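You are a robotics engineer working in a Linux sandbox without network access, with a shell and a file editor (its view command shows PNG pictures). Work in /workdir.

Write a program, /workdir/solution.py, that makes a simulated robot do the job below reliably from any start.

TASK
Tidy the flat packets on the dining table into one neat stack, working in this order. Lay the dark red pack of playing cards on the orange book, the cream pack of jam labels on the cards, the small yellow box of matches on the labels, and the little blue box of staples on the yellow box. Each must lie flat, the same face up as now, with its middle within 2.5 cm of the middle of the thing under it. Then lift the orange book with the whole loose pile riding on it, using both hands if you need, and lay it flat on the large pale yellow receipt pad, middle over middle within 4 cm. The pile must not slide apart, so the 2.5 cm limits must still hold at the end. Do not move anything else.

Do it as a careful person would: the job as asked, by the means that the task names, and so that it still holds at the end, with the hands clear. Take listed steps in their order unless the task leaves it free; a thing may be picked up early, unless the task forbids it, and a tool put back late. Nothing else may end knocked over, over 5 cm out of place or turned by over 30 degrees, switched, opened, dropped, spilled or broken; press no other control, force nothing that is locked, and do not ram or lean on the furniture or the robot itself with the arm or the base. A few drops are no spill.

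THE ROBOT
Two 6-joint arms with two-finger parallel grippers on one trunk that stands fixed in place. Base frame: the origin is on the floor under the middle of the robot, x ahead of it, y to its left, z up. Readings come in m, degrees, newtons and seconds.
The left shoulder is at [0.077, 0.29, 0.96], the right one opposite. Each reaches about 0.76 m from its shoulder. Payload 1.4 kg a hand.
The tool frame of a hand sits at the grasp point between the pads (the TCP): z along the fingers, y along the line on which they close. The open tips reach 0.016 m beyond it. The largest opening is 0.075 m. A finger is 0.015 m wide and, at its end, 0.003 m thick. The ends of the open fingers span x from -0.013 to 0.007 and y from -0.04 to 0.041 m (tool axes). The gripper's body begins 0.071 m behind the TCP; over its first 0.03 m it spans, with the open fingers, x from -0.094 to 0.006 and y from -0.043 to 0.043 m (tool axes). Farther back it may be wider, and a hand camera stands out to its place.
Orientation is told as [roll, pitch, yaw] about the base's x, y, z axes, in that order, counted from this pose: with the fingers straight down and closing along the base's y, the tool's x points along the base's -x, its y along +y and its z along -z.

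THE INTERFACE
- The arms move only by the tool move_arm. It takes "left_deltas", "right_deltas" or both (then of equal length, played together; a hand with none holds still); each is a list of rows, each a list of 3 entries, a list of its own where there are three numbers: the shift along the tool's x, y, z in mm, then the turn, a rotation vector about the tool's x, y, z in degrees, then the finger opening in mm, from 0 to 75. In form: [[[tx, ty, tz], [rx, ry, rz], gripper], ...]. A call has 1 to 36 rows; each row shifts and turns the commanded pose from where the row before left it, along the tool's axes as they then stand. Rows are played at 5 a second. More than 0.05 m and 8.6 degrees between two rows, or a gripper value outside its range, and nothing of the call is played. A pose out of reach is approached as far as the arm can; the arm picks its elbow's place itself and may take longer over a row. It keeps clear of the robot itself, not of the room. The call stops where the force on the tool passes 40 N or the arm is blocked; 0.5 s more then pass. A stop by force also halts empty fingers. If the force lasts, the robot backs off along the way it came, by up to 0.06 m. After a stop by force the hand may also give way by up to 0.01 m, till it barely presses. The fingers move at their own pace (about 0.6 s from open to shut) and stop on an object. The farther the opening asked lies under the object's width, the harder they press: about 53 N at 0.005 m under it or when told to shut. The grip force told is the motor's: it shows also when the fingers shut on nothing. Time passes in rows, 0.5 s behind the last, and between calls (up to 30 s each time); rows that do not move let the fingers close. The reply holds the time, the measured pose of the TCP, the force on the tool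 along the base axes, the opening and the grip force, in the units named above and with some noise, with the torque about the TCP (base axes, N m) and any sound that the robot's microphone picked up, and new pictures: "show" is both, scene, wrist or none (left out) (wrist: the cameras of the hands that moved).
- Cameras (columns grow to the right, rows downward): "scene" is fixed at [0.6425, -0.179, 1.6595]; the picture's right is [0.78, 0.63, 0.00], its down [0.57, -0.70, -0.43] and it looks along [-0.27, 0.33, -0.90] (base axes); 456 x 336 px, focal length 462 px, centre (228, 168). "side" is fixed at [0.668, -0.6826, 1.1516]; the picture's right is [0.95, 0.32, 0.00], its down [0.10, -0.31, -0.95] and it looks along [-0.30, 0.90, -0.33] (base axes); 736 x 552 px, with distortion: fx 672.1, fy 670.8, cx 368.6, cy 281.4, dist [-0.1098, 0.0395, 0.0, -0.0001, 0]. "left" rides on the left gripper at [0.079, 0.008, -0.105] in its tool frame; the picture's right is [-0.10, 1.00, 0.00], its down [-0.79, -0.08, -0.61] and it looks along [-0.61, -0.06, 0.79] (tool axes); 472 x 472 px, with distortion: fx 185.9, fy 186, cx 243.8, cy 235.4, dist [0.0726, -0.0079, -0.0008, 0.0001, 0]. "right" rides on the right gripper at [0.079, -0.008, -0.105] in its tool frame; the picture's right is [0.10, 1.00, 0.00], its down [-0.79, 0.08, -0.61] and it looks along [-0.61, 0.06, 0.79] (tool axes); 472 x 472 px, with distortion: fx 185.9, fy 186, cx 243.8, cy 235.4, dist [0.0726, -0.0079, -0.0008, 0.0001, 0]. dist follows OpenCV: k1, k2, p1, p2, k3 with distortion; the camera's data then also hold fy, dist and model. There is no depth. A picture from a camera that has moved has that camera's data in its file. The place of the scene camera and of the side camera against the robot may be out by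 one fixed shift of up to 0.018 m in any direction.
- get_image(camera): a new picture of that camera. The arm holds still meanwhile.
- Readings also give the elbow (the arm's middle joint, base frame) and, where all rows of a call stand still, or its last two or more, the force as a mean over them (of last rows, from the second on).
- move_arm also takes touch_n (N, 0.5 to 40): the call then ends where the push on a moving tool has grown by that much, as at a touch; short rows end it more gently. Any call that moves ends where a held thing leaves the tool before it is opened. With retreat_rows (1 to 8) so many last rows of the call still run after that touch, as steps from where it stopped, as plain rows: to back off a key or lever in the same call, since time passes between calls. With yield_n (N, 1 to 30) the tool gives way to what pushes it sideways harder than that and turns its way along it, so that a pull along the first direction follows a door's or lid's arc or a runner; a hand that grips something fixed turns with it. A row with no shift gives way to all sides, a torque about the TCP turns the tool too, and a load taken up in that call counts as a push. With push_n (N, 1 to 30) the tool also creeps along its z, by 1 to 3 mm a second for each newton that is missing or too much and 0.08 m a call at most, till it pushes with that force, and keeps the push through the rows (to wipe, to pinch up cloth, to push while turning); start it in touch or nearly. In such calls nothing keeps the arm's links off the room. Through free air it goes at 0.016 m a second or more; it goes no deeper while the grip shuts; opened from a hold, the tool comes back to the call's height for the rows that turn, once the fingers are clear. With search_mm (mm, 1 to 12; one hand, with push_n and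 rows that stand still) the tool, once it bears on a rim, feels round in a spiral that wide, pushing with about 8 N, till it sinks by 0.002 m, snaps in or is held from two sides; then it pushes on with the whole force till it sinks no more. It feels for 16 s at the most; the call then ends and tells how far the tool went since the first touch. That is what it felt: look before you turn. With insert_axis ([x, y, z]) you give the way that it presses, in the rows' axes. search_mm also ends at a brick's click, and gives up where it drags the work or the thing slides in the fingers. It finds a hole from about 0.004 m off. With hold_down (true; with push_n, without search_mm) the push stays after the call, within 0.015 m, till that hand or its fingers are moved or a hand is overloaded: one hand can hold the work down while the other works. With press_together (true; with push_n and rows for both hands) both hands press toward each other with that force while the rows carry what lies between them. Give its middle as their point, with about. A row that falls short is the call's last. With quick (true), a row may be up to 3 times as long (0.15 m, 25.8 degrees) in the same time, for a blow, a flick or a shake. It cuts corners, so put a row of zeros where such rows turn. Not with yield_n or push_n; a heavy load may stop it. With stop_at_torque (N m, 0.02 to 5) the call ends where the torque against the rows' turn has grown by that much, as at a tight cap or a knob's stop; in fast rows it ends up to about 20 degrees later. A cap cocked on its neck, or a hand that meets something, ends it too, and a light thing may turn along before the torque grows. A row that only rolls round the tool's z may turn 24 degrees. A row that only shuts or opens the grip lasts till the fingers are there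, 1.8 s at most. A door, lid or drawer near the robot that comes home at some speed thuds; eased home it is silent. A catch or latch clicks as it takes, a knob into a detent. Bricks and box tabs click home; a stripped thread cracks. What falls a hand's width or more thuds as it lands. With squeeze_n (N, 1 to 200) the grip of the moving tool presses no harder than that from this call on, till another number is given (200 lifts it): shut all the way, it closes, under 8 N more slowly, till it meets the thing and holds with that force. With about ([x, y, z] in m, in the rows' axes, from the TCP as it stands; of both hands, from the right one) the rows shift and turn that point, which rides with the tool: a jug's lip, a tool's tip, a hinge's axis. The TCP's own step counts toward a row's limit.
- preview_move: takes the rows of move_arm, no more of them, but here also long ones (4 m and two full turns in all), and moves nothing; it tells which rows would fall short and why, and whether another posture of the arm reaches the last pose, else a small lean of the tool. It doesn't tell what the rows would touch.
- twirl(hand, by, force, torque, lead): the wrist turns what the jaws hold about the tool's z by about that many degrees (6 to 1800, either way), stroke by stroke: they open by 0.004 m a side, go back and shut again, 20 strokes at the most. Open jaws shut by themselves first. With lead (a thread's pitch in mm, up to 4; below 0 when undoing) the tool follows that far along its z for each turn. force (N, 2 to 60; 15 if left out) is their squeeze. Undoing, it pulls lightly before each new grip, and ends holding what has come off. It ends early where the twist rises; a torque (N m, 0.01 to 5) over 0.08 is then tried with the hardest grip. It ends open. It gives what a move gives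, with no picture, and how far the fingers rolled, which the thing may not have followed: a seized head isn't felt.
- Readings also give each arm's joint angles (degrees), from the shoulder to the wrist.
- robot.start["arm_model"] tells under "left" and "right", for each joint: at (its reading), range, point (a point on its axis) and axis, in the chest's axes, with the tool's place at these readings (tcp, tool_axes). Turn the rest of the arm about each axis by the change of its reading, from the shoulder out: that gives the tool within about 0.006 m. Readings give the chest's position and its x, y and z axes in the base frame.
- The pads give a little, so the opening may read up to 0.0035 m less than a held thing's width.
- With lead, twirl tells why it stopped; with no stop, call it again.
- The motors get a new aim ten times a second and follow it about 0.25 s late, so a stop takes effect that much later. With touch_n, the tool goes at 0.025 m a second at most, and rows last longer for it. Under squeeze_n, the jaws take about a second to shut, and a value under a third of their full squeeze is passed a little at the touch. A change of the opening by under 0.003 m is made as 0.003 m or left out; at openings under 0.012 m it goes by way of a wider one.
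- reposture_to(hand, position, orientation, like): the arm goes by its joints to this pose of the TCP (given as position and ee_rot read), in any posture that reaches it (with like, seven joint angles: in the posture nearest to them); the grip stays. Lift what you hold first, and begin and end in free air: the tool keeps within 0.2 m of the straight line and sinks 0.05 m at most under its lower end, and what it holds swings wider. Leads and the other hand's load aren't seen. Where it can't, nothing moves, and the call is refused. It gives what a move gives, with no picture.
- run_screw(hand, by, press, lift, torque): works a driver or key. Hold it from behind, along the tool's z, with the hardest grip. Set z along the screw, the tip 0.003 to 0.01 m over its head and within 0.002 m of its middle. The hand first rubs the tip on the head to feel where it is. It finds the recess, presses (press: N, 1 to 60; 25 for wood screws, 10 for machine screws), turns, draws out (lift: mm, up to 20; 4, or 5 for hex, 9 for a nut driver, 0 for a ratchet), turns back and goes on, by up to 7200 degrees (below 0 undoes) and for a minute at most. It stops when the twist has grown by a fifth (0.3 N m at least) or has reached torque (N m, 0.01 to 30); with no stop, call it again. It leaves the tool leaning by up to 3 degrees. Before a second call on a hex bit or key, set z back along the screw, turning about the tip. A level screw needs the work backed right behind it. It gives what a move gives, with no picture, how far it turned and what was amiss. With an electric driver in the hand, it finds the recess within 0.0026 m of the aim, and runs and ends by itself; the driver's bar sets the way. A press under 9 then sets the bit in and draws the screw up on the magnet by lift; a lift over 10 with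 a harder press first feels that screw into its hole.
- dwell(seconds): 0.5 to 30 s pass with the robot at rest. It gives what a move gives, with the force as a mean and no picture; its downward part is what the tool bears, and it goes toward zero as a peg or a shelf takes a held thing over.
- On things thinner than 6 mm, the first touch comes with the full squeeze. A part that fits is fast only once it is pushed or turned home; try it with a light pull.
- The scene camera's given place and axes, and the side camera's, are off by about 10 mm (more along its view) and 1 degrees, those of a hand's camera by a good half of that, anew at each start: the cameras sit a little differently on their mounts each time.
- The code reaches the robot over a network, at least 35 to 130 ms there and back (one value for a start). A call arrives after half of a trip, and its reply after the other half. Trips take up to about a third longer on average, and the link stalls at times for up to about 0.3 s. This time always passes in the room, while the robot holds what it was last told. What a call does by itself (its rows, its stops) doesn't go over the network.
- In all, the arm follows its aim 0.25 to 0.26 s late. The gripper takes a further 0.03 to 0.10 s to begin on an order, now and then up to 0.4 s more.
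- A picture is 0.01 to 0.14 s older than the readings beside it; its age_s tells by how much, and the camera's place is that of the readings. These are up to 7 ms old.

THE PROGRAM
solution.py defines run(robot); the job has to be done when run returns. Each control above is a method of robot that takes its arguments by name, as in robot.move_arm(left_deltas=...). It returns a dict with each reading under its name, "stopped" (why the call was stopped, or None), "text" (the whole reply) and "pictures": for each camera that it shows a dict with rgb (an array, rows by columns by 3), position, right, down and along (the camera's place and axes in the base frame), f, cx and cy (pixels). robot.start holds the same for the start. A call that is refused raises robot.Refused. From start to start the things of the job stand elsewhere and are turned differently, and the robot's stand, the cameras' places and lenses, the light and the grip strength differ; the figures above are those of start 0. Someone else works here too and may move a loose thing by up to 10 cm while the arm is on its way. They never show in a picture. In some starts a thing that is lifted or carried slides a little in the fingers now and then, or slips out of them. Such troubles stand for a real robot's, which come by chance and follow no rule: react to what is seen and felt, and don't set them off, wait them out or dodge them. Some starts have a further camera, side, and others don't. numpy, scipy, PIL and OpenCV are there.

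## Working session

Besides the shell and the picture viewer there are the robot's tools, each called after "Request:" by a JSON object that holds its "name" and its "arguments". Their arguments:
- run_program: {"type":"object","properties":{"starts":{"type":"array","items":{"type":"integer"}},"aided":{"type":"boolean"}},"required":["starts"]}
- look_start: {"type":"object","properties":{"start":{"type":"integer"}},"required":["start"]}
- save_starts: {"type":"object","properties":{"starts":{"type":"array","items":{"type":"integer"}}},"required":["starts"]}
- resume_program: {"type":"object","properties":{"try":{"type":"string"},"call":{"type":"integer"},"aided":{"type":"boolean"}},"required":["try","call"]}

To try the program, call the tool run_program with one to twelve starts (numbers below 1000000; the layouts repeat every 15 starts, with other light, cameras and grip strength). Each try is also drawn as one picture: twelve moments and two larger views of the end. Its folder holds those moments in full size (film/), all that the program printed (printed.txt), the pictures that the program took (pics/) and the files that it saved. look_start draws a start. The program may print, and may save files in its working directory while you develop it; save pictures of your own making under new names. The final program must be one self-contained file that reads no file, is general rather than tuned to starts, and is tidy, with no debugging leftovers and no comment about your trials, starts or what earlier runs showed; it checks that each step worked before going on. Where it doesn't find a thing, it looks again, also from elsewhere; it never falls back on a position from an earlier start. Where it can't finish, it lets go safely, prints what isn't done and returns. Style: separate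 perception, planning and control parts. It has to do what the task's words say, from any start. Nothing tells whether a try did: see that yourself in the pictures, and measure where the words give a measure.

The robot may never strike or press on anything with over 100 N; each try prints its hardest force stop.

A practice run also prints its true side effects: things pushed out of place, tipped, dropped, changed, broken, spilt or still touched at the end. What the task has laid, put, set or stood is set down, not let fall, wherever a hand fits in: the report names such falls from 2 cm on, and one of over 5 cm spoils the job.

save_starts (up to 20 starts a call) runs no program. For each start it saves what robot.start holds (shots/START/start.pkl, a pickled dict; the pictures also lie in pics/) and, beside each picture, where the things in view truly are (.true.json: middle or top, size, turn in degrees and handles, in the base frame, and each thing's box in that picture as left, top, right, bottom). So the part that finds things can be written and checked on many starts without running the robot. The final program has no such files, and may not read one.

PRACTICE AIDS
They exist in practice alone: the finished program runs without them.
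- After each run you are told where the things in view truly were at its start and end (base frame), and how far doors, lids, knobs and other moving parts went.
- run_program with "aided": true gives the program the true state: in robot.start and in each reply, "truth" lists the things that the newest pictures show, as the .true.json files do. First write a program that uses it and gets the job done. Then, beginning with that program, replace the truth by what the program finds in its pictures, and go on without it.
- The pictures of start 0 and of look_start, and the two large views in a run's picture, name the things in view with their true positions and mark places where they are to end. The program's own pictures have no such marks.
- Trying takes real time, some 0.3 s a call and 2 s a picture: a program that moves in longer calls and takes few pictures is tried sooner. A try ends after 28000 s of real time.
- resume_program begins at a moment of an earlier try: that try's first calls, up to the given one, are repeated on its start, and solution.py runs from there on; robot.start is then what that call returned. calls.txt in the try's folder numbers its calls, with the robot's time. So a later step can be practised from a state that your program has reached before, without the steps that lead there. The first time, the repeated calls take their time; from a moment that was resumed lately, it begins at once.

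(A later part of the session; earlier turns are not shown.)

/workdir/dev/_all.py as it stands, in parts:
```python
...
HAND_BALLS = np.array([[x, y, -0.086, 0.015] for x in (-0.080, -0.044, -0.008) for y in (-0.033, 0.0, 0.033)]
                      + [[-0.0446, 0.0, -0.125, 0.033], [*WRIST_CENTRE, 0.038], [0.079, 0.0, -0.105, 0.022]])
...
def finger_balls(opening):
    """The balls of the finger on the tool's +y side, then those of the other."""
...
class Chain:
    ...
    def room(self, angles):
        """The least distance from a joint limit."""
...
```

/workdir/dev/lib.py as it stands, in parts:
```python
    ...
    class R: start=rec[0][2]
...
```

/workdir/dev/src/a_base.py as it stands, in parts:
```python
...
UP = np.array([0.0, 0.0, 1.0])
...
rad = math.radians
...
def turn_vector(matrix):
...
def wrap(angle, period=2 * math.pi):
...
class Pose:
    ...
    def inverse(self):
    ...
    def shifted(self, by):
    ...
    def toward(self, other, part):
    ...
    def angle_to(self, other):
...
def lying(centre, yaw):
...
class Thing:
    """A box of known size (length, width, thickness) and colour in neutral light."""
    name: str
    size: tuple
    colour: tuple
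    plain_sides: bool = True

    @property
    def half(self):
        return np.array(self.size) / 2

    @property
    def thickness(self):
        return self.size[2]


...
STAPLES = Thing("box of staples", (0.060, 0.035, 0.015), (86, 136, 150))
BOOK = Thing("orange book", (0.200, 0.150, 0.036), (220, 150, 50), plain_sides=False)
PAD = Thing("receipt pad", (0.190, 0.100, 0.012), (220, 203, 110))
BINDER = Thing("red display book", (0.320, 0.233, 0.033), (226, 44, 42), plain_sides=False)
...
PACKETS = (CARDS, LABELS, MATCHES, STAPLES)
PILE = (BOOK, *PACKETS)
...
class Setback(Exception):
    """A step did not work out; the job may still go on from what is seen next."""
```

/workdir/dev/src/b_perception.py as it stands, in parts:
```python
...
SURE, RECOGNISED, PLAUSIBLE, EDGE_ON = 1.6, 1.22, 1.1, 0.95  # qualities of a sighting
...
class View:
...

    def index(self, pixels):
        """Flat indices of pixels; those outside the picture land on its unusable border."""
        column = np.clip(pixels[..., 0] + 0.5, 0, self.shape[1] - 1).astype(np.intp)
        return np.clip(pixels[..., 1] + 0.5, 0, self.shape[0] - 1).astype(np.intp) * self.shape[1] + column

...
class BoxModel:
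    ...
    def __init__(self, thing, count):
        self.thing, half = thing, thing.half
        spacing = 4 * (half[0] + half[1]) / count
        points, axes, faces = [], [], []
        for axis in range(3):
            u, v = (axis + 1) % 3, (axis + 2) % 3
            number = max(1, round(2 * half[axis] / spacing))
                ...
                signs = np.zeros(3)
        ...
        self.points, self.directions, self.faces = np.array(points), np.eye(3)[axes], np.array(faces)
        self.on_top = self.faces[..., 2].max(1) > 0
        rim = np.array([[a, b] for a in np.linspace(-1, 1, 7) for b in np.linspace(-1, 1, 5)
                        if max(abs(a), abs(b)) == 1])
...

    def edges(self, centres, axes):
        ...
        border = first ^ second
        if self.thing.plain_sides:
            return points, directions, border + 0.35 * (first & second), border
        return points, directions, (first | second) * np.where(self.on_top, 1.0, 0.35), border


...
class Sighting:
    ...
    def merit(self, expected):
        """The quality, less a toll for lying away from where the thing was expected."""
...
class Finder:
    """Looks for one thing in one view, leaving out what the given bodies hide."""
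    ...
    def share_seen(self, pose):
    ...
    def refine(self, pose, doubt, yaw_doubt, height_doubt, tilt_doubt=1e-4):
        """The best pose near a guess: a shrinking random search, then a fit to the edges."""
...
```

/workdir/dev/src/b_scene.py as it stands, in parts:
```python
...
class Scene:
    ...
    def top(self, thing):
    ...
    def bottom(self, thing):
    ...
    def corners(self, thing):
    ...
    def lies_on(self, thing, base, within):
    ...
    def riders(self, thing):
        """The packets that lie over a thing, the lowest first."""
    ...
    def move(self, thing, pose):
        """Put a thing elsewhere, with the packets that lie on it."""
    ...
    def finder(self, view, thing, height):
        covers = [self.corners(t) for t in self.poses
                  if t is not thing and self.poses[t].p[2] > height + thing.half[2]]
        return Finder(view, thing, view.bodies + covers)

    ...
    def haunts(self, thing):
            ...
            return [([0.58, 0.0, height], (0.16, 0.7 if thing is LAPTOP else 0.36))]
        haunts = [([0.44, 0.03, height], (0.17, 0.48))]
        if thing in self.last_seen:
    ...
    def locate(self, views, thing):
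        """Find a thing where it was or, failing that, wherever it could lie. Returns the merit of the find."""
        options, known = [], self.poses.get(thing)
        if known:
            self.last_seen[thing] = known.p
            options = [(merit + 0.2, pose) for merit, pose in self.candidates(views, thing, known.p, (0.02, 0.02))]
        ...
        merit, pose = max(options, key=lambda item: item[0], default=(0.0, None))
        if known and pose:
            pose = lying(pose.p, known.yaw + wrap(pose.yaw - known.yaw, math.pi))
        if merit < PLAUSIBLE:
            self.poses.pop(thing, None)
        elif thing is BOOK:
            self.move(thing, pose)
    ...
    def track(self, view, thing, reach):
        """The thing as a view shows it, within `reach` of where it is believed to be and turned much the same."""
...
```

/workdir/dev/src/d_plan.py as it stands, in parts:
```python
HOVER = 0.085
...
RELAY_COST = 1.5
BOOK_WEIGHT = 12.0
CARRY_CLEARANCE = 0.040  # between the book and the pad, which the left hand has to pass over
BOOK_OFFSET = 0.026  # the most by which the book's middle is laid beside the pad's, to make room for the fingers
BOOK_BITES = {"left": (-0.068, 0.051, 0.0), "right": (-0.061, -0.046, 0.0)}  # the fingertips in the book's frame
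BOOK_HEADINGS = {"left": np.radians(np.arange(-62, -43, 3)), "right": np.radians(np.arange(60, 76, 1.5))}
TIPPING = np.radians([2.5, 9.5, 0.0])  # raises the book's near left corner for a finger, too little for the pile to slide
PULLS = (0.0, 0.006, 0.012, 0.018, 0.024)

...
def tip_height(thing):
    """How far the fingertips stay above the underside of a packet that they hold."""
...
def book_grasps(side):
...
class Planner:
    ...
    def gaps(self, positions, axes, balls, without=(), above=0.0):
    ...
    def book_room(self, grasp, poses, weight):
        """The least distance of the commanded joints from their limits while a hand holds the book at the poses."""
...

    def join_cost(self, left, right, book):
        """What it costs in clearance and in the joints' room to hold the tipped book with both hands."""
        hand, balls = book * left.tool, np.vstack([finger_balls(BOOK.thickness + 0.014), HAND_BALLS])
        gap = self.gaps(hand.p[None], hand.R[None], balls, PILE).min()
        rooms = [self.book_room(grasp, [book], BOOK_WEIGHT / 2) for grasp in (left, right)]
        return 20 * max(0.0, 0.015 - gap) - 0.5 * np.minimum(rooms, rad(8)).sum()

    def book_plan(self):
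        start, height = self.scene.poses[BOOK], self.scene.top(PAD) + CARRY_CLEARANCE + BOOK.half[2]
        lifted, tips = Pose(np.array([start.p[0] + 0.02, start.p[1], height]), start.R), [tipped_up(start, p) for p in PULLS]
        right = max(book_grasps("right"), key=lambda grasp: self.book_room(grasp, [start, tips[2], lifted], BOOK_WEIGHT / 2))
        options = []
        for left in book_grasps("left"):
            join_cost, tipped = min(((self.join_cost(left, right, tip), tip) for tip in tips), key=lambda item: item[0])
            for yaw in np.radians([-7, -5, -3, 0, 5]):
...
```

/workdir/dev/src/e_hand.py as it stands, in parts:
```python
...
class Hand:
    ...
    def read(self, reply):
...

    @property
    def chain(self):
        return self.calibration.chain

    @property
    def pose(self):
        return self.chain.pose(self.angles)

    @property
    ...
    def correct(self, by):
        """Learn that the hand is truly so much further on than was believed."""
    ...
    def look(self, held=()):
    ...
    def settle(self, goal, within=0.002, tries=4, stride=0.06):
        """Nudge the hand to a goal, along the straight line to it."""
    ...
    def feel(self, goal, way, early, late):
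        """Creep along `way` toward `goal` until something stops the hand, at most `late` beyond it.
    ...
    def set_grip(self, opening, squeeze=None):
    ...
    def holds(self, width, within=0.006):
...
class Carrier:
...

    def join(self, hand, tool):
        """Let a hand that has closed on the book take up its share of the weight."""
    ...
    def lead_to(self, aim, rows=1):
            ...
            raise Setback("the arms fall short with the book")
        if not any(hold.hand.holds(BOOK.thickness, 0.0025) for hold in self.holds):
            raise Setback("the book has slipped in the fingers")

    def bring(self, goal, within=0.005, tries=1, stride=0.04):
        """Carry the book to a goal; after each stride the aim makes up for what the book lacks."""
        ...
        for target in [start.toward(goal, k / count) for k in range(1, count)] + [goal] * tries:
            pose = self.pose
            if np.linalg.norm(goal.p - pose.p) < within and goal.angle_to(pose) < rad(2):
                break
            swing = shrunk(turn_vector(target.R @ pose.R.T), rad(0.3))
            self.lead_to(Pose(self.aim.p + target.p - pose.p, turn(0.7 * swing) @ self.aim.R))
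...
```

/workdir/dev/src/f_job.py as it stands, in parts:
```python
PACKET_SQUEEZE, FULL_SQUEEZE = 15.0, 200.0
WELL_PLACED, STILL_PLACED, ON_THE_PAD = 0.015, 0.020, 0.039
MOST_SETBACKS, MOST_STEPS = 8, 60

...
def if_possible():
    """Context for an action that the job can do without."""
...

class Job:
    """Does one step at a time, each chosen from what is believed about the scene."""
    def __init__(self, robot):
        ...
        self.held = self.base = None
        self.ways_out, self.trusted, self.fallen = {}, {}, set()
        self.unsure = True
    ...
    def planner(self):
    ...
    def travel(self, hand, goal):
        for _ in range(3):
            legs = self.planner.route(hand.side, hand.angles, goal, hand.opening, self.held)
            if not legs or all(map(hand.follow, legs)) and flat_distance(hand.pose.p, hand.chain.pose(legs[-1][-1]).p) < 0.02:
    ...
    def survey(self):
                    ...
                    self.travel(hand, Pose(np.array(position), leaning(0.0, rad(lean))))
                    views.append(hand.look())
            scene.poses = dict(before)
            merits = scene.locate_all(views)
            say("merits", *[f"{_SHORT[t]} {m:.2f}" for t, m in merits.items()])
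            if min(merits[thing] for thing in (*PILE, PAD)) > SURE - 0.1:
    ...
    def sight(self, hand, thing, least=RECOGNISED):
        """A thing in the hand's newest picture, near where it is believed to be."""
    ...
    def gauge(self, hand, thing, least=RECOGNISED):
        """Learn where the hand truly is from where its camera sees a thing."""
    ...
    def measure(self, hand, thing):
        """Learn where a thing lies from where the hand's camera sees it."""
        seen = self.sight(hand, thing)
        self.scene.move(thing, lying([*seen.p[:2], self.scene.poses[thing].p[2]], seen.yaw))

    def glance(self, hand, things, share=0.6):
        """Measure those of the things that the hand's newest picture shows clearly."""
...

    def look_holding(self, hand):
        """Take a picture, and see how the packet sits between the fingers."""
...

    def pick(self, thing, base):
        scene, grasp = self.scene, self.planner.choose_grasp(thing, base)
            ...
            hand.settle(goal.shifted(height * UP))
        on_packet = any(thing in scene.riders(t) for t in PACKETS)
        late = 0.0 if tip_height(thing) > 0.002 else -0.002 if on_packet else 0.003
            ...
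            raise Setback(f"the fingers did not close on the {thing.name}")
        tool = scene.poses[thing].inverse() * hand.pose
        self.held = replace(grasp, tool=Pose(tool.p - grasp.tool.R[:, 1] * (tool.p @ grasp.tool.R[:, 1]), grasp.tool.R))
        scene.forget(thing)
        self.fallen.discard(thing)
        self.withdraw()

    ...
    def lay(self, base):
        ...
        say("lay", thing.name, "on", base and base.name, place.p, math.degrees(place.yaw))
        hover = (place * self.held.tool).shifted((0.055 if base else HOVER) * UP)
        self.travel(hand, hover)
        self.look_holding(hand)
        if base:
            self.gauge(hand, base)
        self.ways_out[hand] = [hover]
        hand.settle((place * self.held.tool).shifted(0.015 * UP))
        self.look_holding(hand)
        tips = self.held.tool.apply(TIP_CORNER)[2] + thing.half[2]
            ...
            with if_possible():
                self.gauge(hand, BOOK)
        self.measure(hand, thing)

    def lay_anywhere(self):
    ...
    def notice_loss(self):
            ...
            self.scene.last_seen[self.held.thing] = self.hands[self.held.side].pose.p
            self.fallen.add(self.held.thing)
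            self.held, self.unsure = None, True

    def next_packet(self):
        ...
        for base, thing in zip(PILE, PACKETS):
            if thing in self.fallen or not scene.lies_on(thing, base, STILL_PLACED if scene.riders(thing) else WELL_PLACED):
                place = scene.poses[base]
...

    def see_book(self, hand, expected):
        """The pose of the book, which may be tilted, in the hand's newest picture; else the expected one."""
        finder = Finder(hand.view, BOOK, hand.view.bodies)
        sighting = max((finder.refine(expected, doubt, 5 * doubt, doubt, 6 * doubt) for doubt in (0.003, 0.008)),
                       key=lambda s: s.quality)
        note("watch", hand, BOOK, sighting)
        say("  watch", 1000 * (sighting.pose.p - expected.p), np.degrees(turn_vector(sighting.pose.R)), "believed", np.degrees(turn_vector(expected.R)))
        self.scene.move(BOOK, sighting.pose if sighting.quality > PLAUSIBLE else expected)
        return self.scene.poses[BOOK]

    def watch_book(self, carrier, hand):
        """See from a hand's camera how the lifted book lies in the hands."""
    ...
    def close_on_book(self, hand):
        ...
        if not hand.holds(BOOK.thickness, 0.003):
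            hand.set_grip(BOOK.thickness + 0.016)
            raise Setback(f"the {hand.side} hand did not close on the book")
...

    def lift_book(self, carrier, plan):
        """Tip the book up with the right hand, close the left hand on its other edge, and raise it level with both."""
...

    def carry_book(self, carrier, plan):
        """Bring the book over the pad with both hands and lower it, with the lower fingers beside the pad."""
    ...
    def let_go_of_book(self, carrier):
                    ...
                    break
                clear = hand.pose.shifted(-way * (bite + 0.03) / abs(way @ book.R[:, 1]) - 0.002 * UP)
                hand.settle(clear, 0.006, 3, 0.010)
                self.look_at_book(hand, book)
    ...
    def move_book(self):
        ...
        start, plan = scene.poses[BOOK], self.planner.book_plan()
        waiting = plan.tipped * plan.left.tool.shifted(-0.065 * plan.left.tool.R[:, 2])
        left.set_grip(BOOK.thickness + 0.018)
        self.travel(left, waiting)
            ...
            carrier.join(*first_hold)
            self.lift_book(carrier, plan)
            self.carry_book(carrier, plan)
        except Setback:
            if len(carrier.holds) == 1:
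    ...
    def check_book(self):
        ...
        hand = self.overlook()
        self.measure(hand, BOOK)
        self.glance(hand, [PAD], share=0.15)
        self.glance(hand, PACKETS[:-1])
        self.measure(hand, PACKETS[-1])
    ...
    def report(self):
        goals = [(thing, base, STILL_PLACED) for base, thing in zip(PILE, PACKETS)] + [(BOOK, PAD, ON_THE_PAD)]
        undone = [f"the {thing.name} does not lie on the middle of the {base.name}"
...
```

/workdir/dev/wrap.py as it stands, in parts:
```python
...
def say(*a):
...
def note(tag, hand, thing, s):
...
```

View /workdir/dev/m.png

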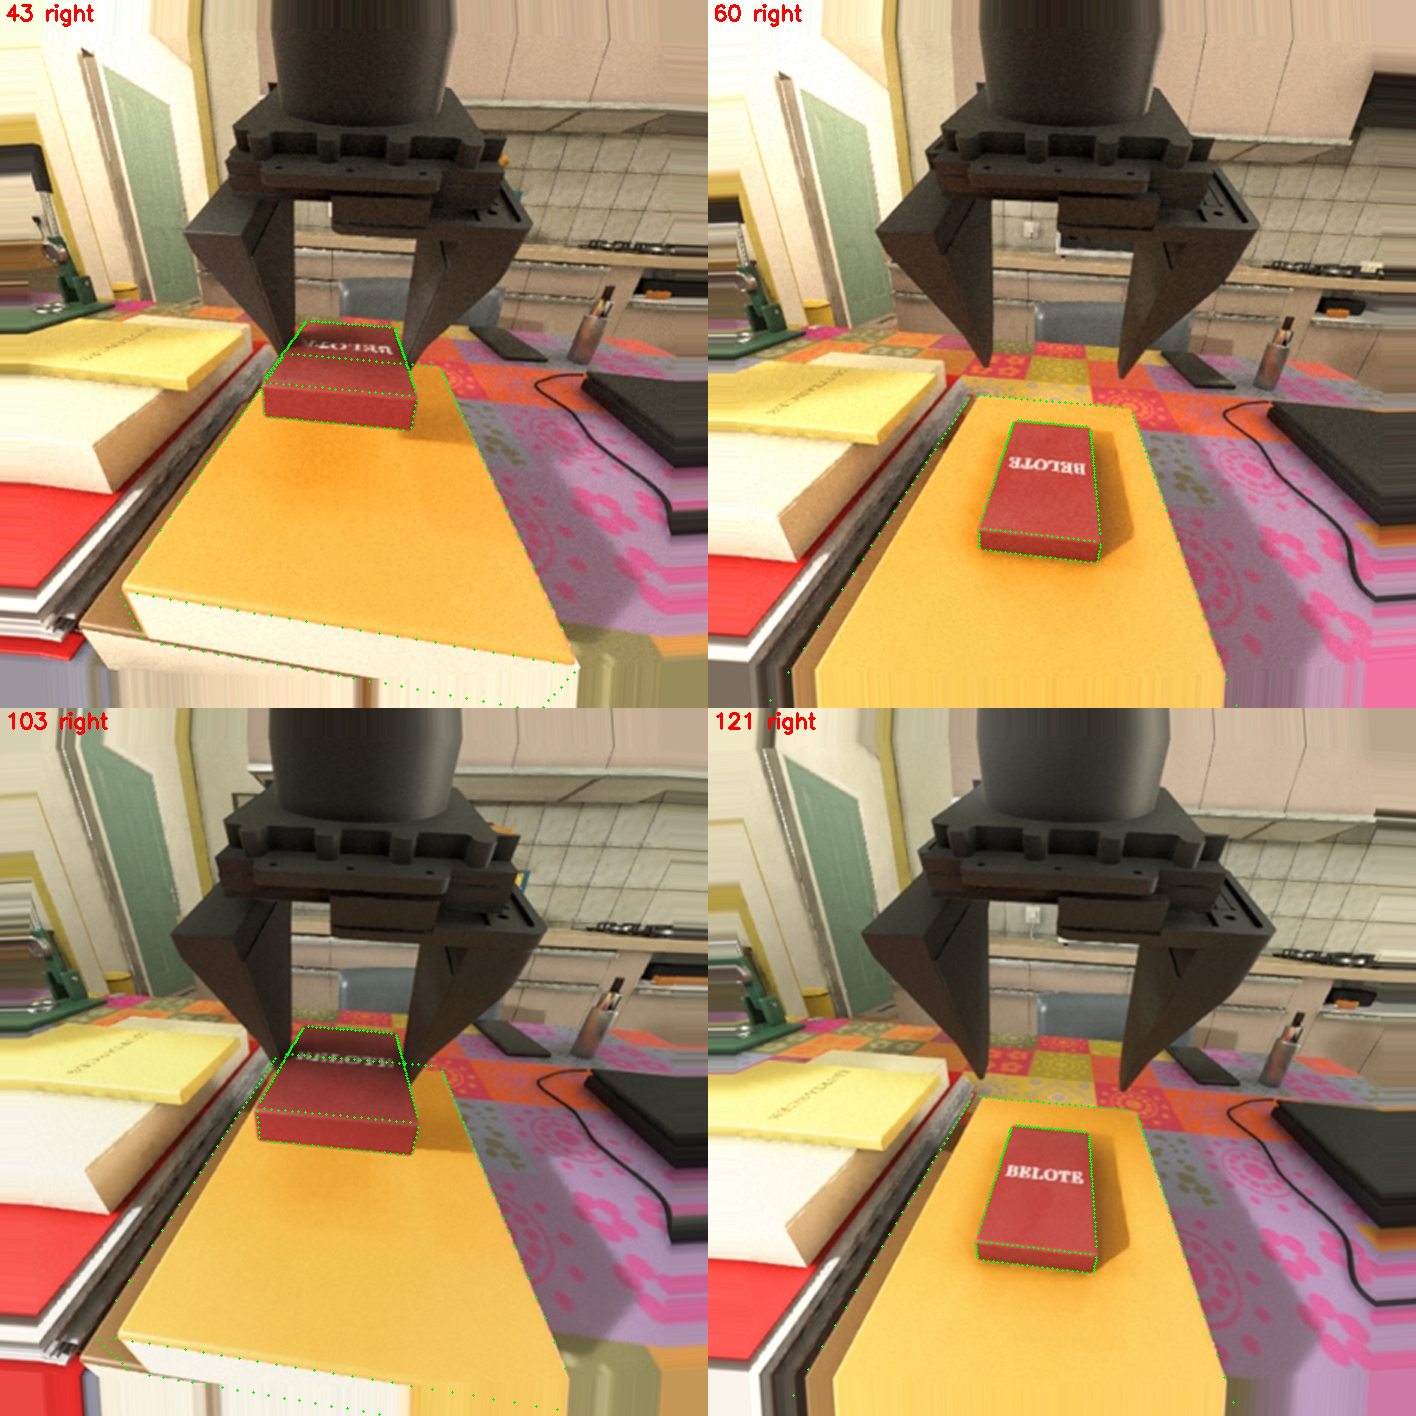

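```bash
cd /workdir/dev && export OMP_NUM_THREADS=1 && python3 - <<'E'
def edit(p,*pairs):
    s=open(p).read()
    for a,b in pairs:
        assert s.count(a)==1,(p,a,s.count(a))
        s=s.replace(a,b)
    open(p,'w').write(s)
def between(p,a,b,new):
    s=open(p).read(); i=s.index(a); j=s.index(b,i); open(p,'w').write(s[:i]+new+s[j:])

s=open('src/a_base.py').read().replace('plain_sides=False','"top"'); open('src/a_base.py','w').write(s)
edit('src/a_base.py',
 ('''    """A box of known size (length, width, thickness) and colour in neutral light."""''',
  '''    """A box of known size (length, width, thickness) and colour in neutral light, and which of its edges show best."""'''),
 ('    plain_sides: bool = True\n','    telling: str = "outline"\n'),
 ('PAD = Thing("receipt pad"','BOOK_FROM_BESIDE = replace(BOOK, size=(0.200, 0.150, 0.0345), telling="sides")  # its pages show, hardly its covers\nPAD = Thing("receipt pad"'))
edit('src/b_perception.py',
 ('''        self.on_top = self.faces[..., 2].max(1) > 0
''','''        self.on_top, self.upright = self.faces[..., 2].max(1) > 0, self.faces[..., 2].T == 0
'''),
 ('''        if self.thing.plain_sides:
            return points, directions, border + 0.35 * (first & second), border
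        return points, directions, (first | second) * np.where(self.on_top, 1.0, 0.35), border
''','''        telling = {"outline": border, "top": self.on_top,
                   "sides": first & self.upright[0] | second & self.upright[1]}[self.thing.telling]
        return points, directions, (first | second) * np.where(telling, 1.0, 0.35), border
'''),
 ('''    def index(self, pixels):''','''    def at_height(self, pose, height):
        """A flat pose, moved along the line of sight to a known height."""
        eye = self.camera.p
        return lying(eye + (pose.p - eye) * (height - eye[2]) / (pose.p[2] - eye[2]), pose.yaw)

    def index(self, pixels):'''))
edit('src/b_scene.py',
 ('''        covers = [self.corners(t) for t in self.poses
''','''        if thing is BOOK and view.camera.p[2] < height + 0.06:
            return Finder(view, BOOK_FROM_BESIDE, view.bodies)
        covers = [self.corners(t) for t in self.poses
'''),
 ('haunts = [([0.44, 0.03, height], (0.17, 0.48))]','haunts = [([0.47, 0.03, height], (0.145, 0.48))]'),
 ('''        if known and pose:
            pose = lying(pose.p, known.yaw + wrap(pose.yaw - known.yaw, math.pi))
''','''        if known and pose:
            pose = lying(pose.p, known.yaw + wrap(pose.yaw - known.yaw, math.pi))
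            if np.linalg.norm(pose.p - known.p) < 0.008 and pose.angle_to(known) < rad(3):
                pose = lying(known.p, known.yaw)
'''),
 ('''        """Find a thing where it was or, failing that, wherever it could lie. Returns the merit of the find."""''',
  '''        """Find a thing where it was or, failing that, wherever it could lie. Returns the merit of the find.

        A thing that seems not to have moved keeps its pose, which may stem from a closer look.
        """'''))

between('src/d_plan.py','    def join_cost(self','    def book_plan(self','''    def join_cost(self, left, right, book):
        """What it costs in clearance and in the joints' room to hold the tipped book with both hands."""
        hand = book * left.tool
        fingers, body = (self.gaps(hand.p[None], hand.R[None], balls, PILE).min()
                         for balls in (finger_balls(BOOK_OPENING), HAND_BALLS))
        rooms = [self.book_room(grasp, [book], BOOK_WEIGHT / 2) for grasp in (left, right)]
        return 20 * (max(0.0, 0.010 - fingers) + max(0.0, 0.022 - body)) - 0.5 * np.minimum(rooms, rad(8)).sum()

    def joining_grasp(self, plan, book):
        """The left hand's grasp on the book as it has truly been tipped up; near the planned one if there is room."""
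        return min(book_grasps("left"),
                   key=lambda left: self.join_cost(left, plan.right, book) + 2 * left.tool.angle_to(plan.left.tool))

''')
edit('src/d_plan.py',
 ('BOOK_WEIGHT = 12.0\n','BOOK_WEIGHT = 12.0\nBOOK_OPENING = BOOK.thickness + 0.016\n'),
 ('PULLS = (0.0, 0.006, 0.012, 0.018, 0.024)','PULLS = (0.0, 0.006, 0.012, 0.018, 0.024, 0.030)'),
 ('np.arange(-62, -43, 3)','np.arange(-62, -40, 3)'))

edit('src/e_hand.py',
 ('''        if not any(hold.hand.holds(BOOK.thickness, 0.0025) for hold in self.holds):
            raise Setback("the book has slipped in the fingers")
''','''        if not self.has_book:
            raise Setback("the book has left the fingers")
'''),
 ('''    def join(self, hand, tool):''','''    @property
    def has_book(self):
        return any(hold.hand.holds(BOOK.thickness, 0.012) for hold in self.holds)

    def is_at(self, goal, within):
        return np.linalg.norm(goal.p - self.pose.p) < within and goal.angle_to(self.pose) < rad(2)

    def join(self, hand, tool):'''),
 ('''            pose = self.pose
            if np.linalg.norm(goal.p - pose.p) < within and goal.angle_to(pose) < rad(2):
                break
''','''            if self.is_at(goal, within):
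                break
            pose = self.pose
'''))

J='src/f_job.py'
edit(J,
 ('WELL_PLACED, STILL_PLACED, ON_THE_PAD = 0.015, 0.020, 0.039\n','ON_ITS_BASE, ON_THE_PAD = 0.020, 0.039\nLOW_HOVER = 0.042  # over the pile\n'),
 ('self.ways_out, self.trusted, self.fallen = {}, {}, set()','self.ways_out, self.trusted = {}, {}'),
 ('''                    views.append(hand.look())
''','''                    views.append(hand.look())
                    if seen := self.clear_sight(hand, BOOK, 0.85):
                        hand.correct(scene.poses[BOOK].p - seen.p)
'''),
 ('''        seen = self.sight(hand, thing)
        self.scene.move(thing, lying([*seen.p[:2], self.scene.poses[thing].p[2]], seen.yaw))
''','''        self.scene.move(thing, hand.view.at_height(self.sight(hand, thing), self.scene.poses[thing].p[2]))
'''),
 ('''        self.fallen.discard(thing)
''',''),
 ('''            self.fallen.add(self.held.thing)
''',''),
 ('if thing in self.fallen or not scene.lies_on(thing, base, STILL_PLACED if scene.riders(thing) else WELL_PLACED):','if not scene.lies_on(thing, base, ON_ITS_BASE):'),
 ('(thing, base, STILL_PLACED)','(thing, base, ON_ITS_BASE)'),
 ('(0.055 if base else HOVER)','(LOW_HOVER if base else HOVER)'),
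 ('''        if base:
            with if_possible():
                self.gauge(hand, BOOK)
        self.measure(hand, thing)
''','''        self.measure(hand, thing)
'''))
between(J,'    def glance(self','    def look_holding(self','''    def clear_sight(self, hand, thing, share):
        """A thing's pose, if the hand's newest picture clearly shows that share of it near where it is believed to be."""
        known = self.scene.poses.get(thing)
        if not known or self.scene.finder(hand.view, thing, known.p[2]).share_seen(known) < share:
            return None
        sighting = self.scene.track(hand.view, thing, 0.015)
        note("glance", hand, thing, sighting)
        return sighting.pose if sighting.merit(known) > SURE - 0.1 else None

    def glance(self, hand, things, share=0.6):
        """Measure those of the things that the hand's newest picture shows clearly."""
        for thing in things:
            if seen := self.clear_sight(hand, thing, share):
                self.scene.poses[thing] = hand.view.at_height(seen, self.scene.poses[thing].p[2])

''')
between(J,'        on_packet = any(','        tool = scene.poses[thing].inverse()','''        if any(thing in scene.riders(t) for t in PACKETS):
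            goal = goal.shifted(max(0.0, 0.0035 - tip_height(thing)) * UP)  # clear of the packet beneath
            late = 0.0
        else:
            late = 0.0 if tip_height(thing) > 0.002 else 0.003
        hand.feel(goal, -UP, overlap - 0.004, late)
        self.close_on_packet(hand, grasp)
        if scene.bottom(thing) > scene.top(BOOK) - 0.004:
            self.ways_out[hand] = [goal.shifted(LOW_HOVER * UP)]
''')
edit(J,('''    def pick(self, thing, base):''','''    def close_on_packet(self, hand, grasp):
        """Close the fingers; if one of them catches on an edge under the packet, again from a little higher."""
        opening, low = hand.grip, hand.pose
        for rise in (0.0, 0.0015, 0.003, 0.0045):
            hand.settle(low.shifted(rise * UP), 0.0008, 3)
            hand.set_grip(0.0, PACKET_SQUEEZE)
            if hand.holds(grasp.width, 0.003):
                return
            missed = hand.opening < grasp.width
            hand.set_grip(opening)
            if missed:
                self.scene.refuted.append((grasp.thing, self.scene.poses[grasp.thing]))
                break
        raise Setback(f"the fingers did not close on the {grasp.thing.name}")

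    def pick(self, thing, base):'''))
between(J,'    def see_book(self','    def watch_book(self','''    def see_book(self, hand, expected):
        """The pose of the book, which may be tilted, in the hand's newest picture; else the expected one."""
        finder = Finder(hand.view, BOOK_FROM_BESIDE, hand.view.bodies)
        sighting = max((finder.refine(expected, doubt, 5 * doubt, doubt, 6 * doubt) for doubt in (0.003, 0.005, 0.009)),
                       key=lambda s: s.quality + s.merit(expected))
        note("watch", hand, BOOK, sighting)
        say("  watch", 1000 * (sighting.pose.p - expected.p), np.degrees(turn_vector(sighting.pose.R)), "believed", np.degrees(turn_vector(expected.R)))
        self.scene.move(BOOK, sighting.pose if sighting.quality > 1.45 or sighting.merit(expected) > RECOGNISED else expected)
        return self.scene.poses[BOOK]

''')
between(J,'    def lift_book(self','    def carry_book(self','''    def join_book(self, carrier, plan):
        """Tip the book up with the right hand, and close the left hand on its other edge."""
        hand = self.hands["left"]
        carrier.bring(carrier.aim.toward(plan.tipped, 0.6))
        for _ in range(3):
            carrier.bring(plan.tipped, 0.004)
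            self.watch_book(carrier, hand)
            if carrier.is_at(plan.tipped, 0.004):
                break
        grasp = self.planner.joining_grasp(plan, carrier.pose)
        say("  join", math.degrees(math.atan2(grasp.tool.R[1, 2], grasp.tool.R[0, 2])), self.planner.join_cost(grasp, plan.right, carrier.pose))
        hand.settle(carrier.pose * backed_off(grasp.tool, 0.040), 0.003, 3, 0.020)
        self.watch_book(carrier, hand)
        goal = carrier.pose * grasp.tool
        hand.settle(backed_off(goal, 0.034), 0.002, 3)
        hand.feel(goal, goal.R[:, 2], 0.010, 0.0)
        self.close_on_book(hand)
        carrier.join(hand, carrier.pose.inverse() * hand.pose)

    def lift_book(self, carrier, plan):
        """Raise the book level with both hands."""
        carrier.bring(Pose(carrier.pose.p + 0.02 * UP, plan.lifted.R))
        self.watch_book(carrier, self.hands["left"])
        carrier.bring(plan.lifted)

''')
s=open(J).read()
s=s.replace('BOOK.thickness + 0.016','BOOK_OPENING').replace('BOOK.thickness + 0.018','BOOK_OPENING')
open(J,'w').write(s)
edit(J,
 ('plan.tipped * plan.left.tool.shifted(-0.065 * plan.left.tool.R[:, 2])','plan.tipped * backed_off(plan.left.tool, 0.065)'),
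 ('''            self.lift_book(carrier, plan)
            self.carry_book(carrier, plan)
''','''            self.join_book(carrier, plan)
            for stage in (self.lift_book, self.carry_book):
                persist(lambda: stage(carrier, plan), lambda: carrier.has_book)
'''),
 ('''class Job:''','''def persist(action, may_go_on, tries=3):
    """Repeat an action after a setback, as long as it may go on."""
    for left in reversed(range(tries)):
        try:
            return action()
        except Setback as setback:
            say("persist", setback)
            if not (left and may_go_on()):
                raise


def backed_off(tool, by):
    return tool.shifted(-by * tool.R[:, 2])


class Job:'''),
 ('''            for _ in range(3):
                bite = ''','''            for sink in (0.002, 0.008, 0.008):
                bite = '''),
 (' - 0.002 * UP)\n                hand.settle(clear',' - sink * UP)\n                hand.settle(clear'),
 ('''        self.measure(hand, BOOK)
        self.glance(hand, [PAD], share=0.15)
''','''        self.gauge(hand, BOOK)
        self.glance(hand, [PAD], share=0.15)
'''))
E
sed -n '/def check_book/,/believe/p' src/f_job.py; python3 k6.py
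```

```text
    def check_book(self):
        """See how the book and its pile have come to lie."""
        scene = self.scene
        self.restore_calibrations()
        book = scene.poses[BOOK]
        scene.move(BOOK, lying([*book.p[:2], scene.top(PAD) + BOOK.half[2]], book.yaw))
        hand = self.overlook()
        self.gauge(hand, BOOK)
        self.glance(hand, [PAD], share=0.15)
        self.glance(hand, PACKETS[:-1])
        self.measure(hand, PACKETS[-1])
        believe(scene)
book plan rooms -5.183 [6, 0] pull [ 0.005 -0.001  0.018] headings [75, -44] yaw -7.0 offset [-0.022 -0.006  0.064]
0.9783122539520264
book plan rooms -2.928 [4, 2] pull [ 0.005 -0.001  0.018] headings [75, -44] yaw -7.0 offset [-0.022 -0.006  0.064]
0.9553930759429932
book plan rooms -2.252 [2, 1] pull [-0.025 -0.001  0.018] headings [69, -41] yaw -7.0 offset [-0.018 -0.006  0.064]
0.881629228591919
```

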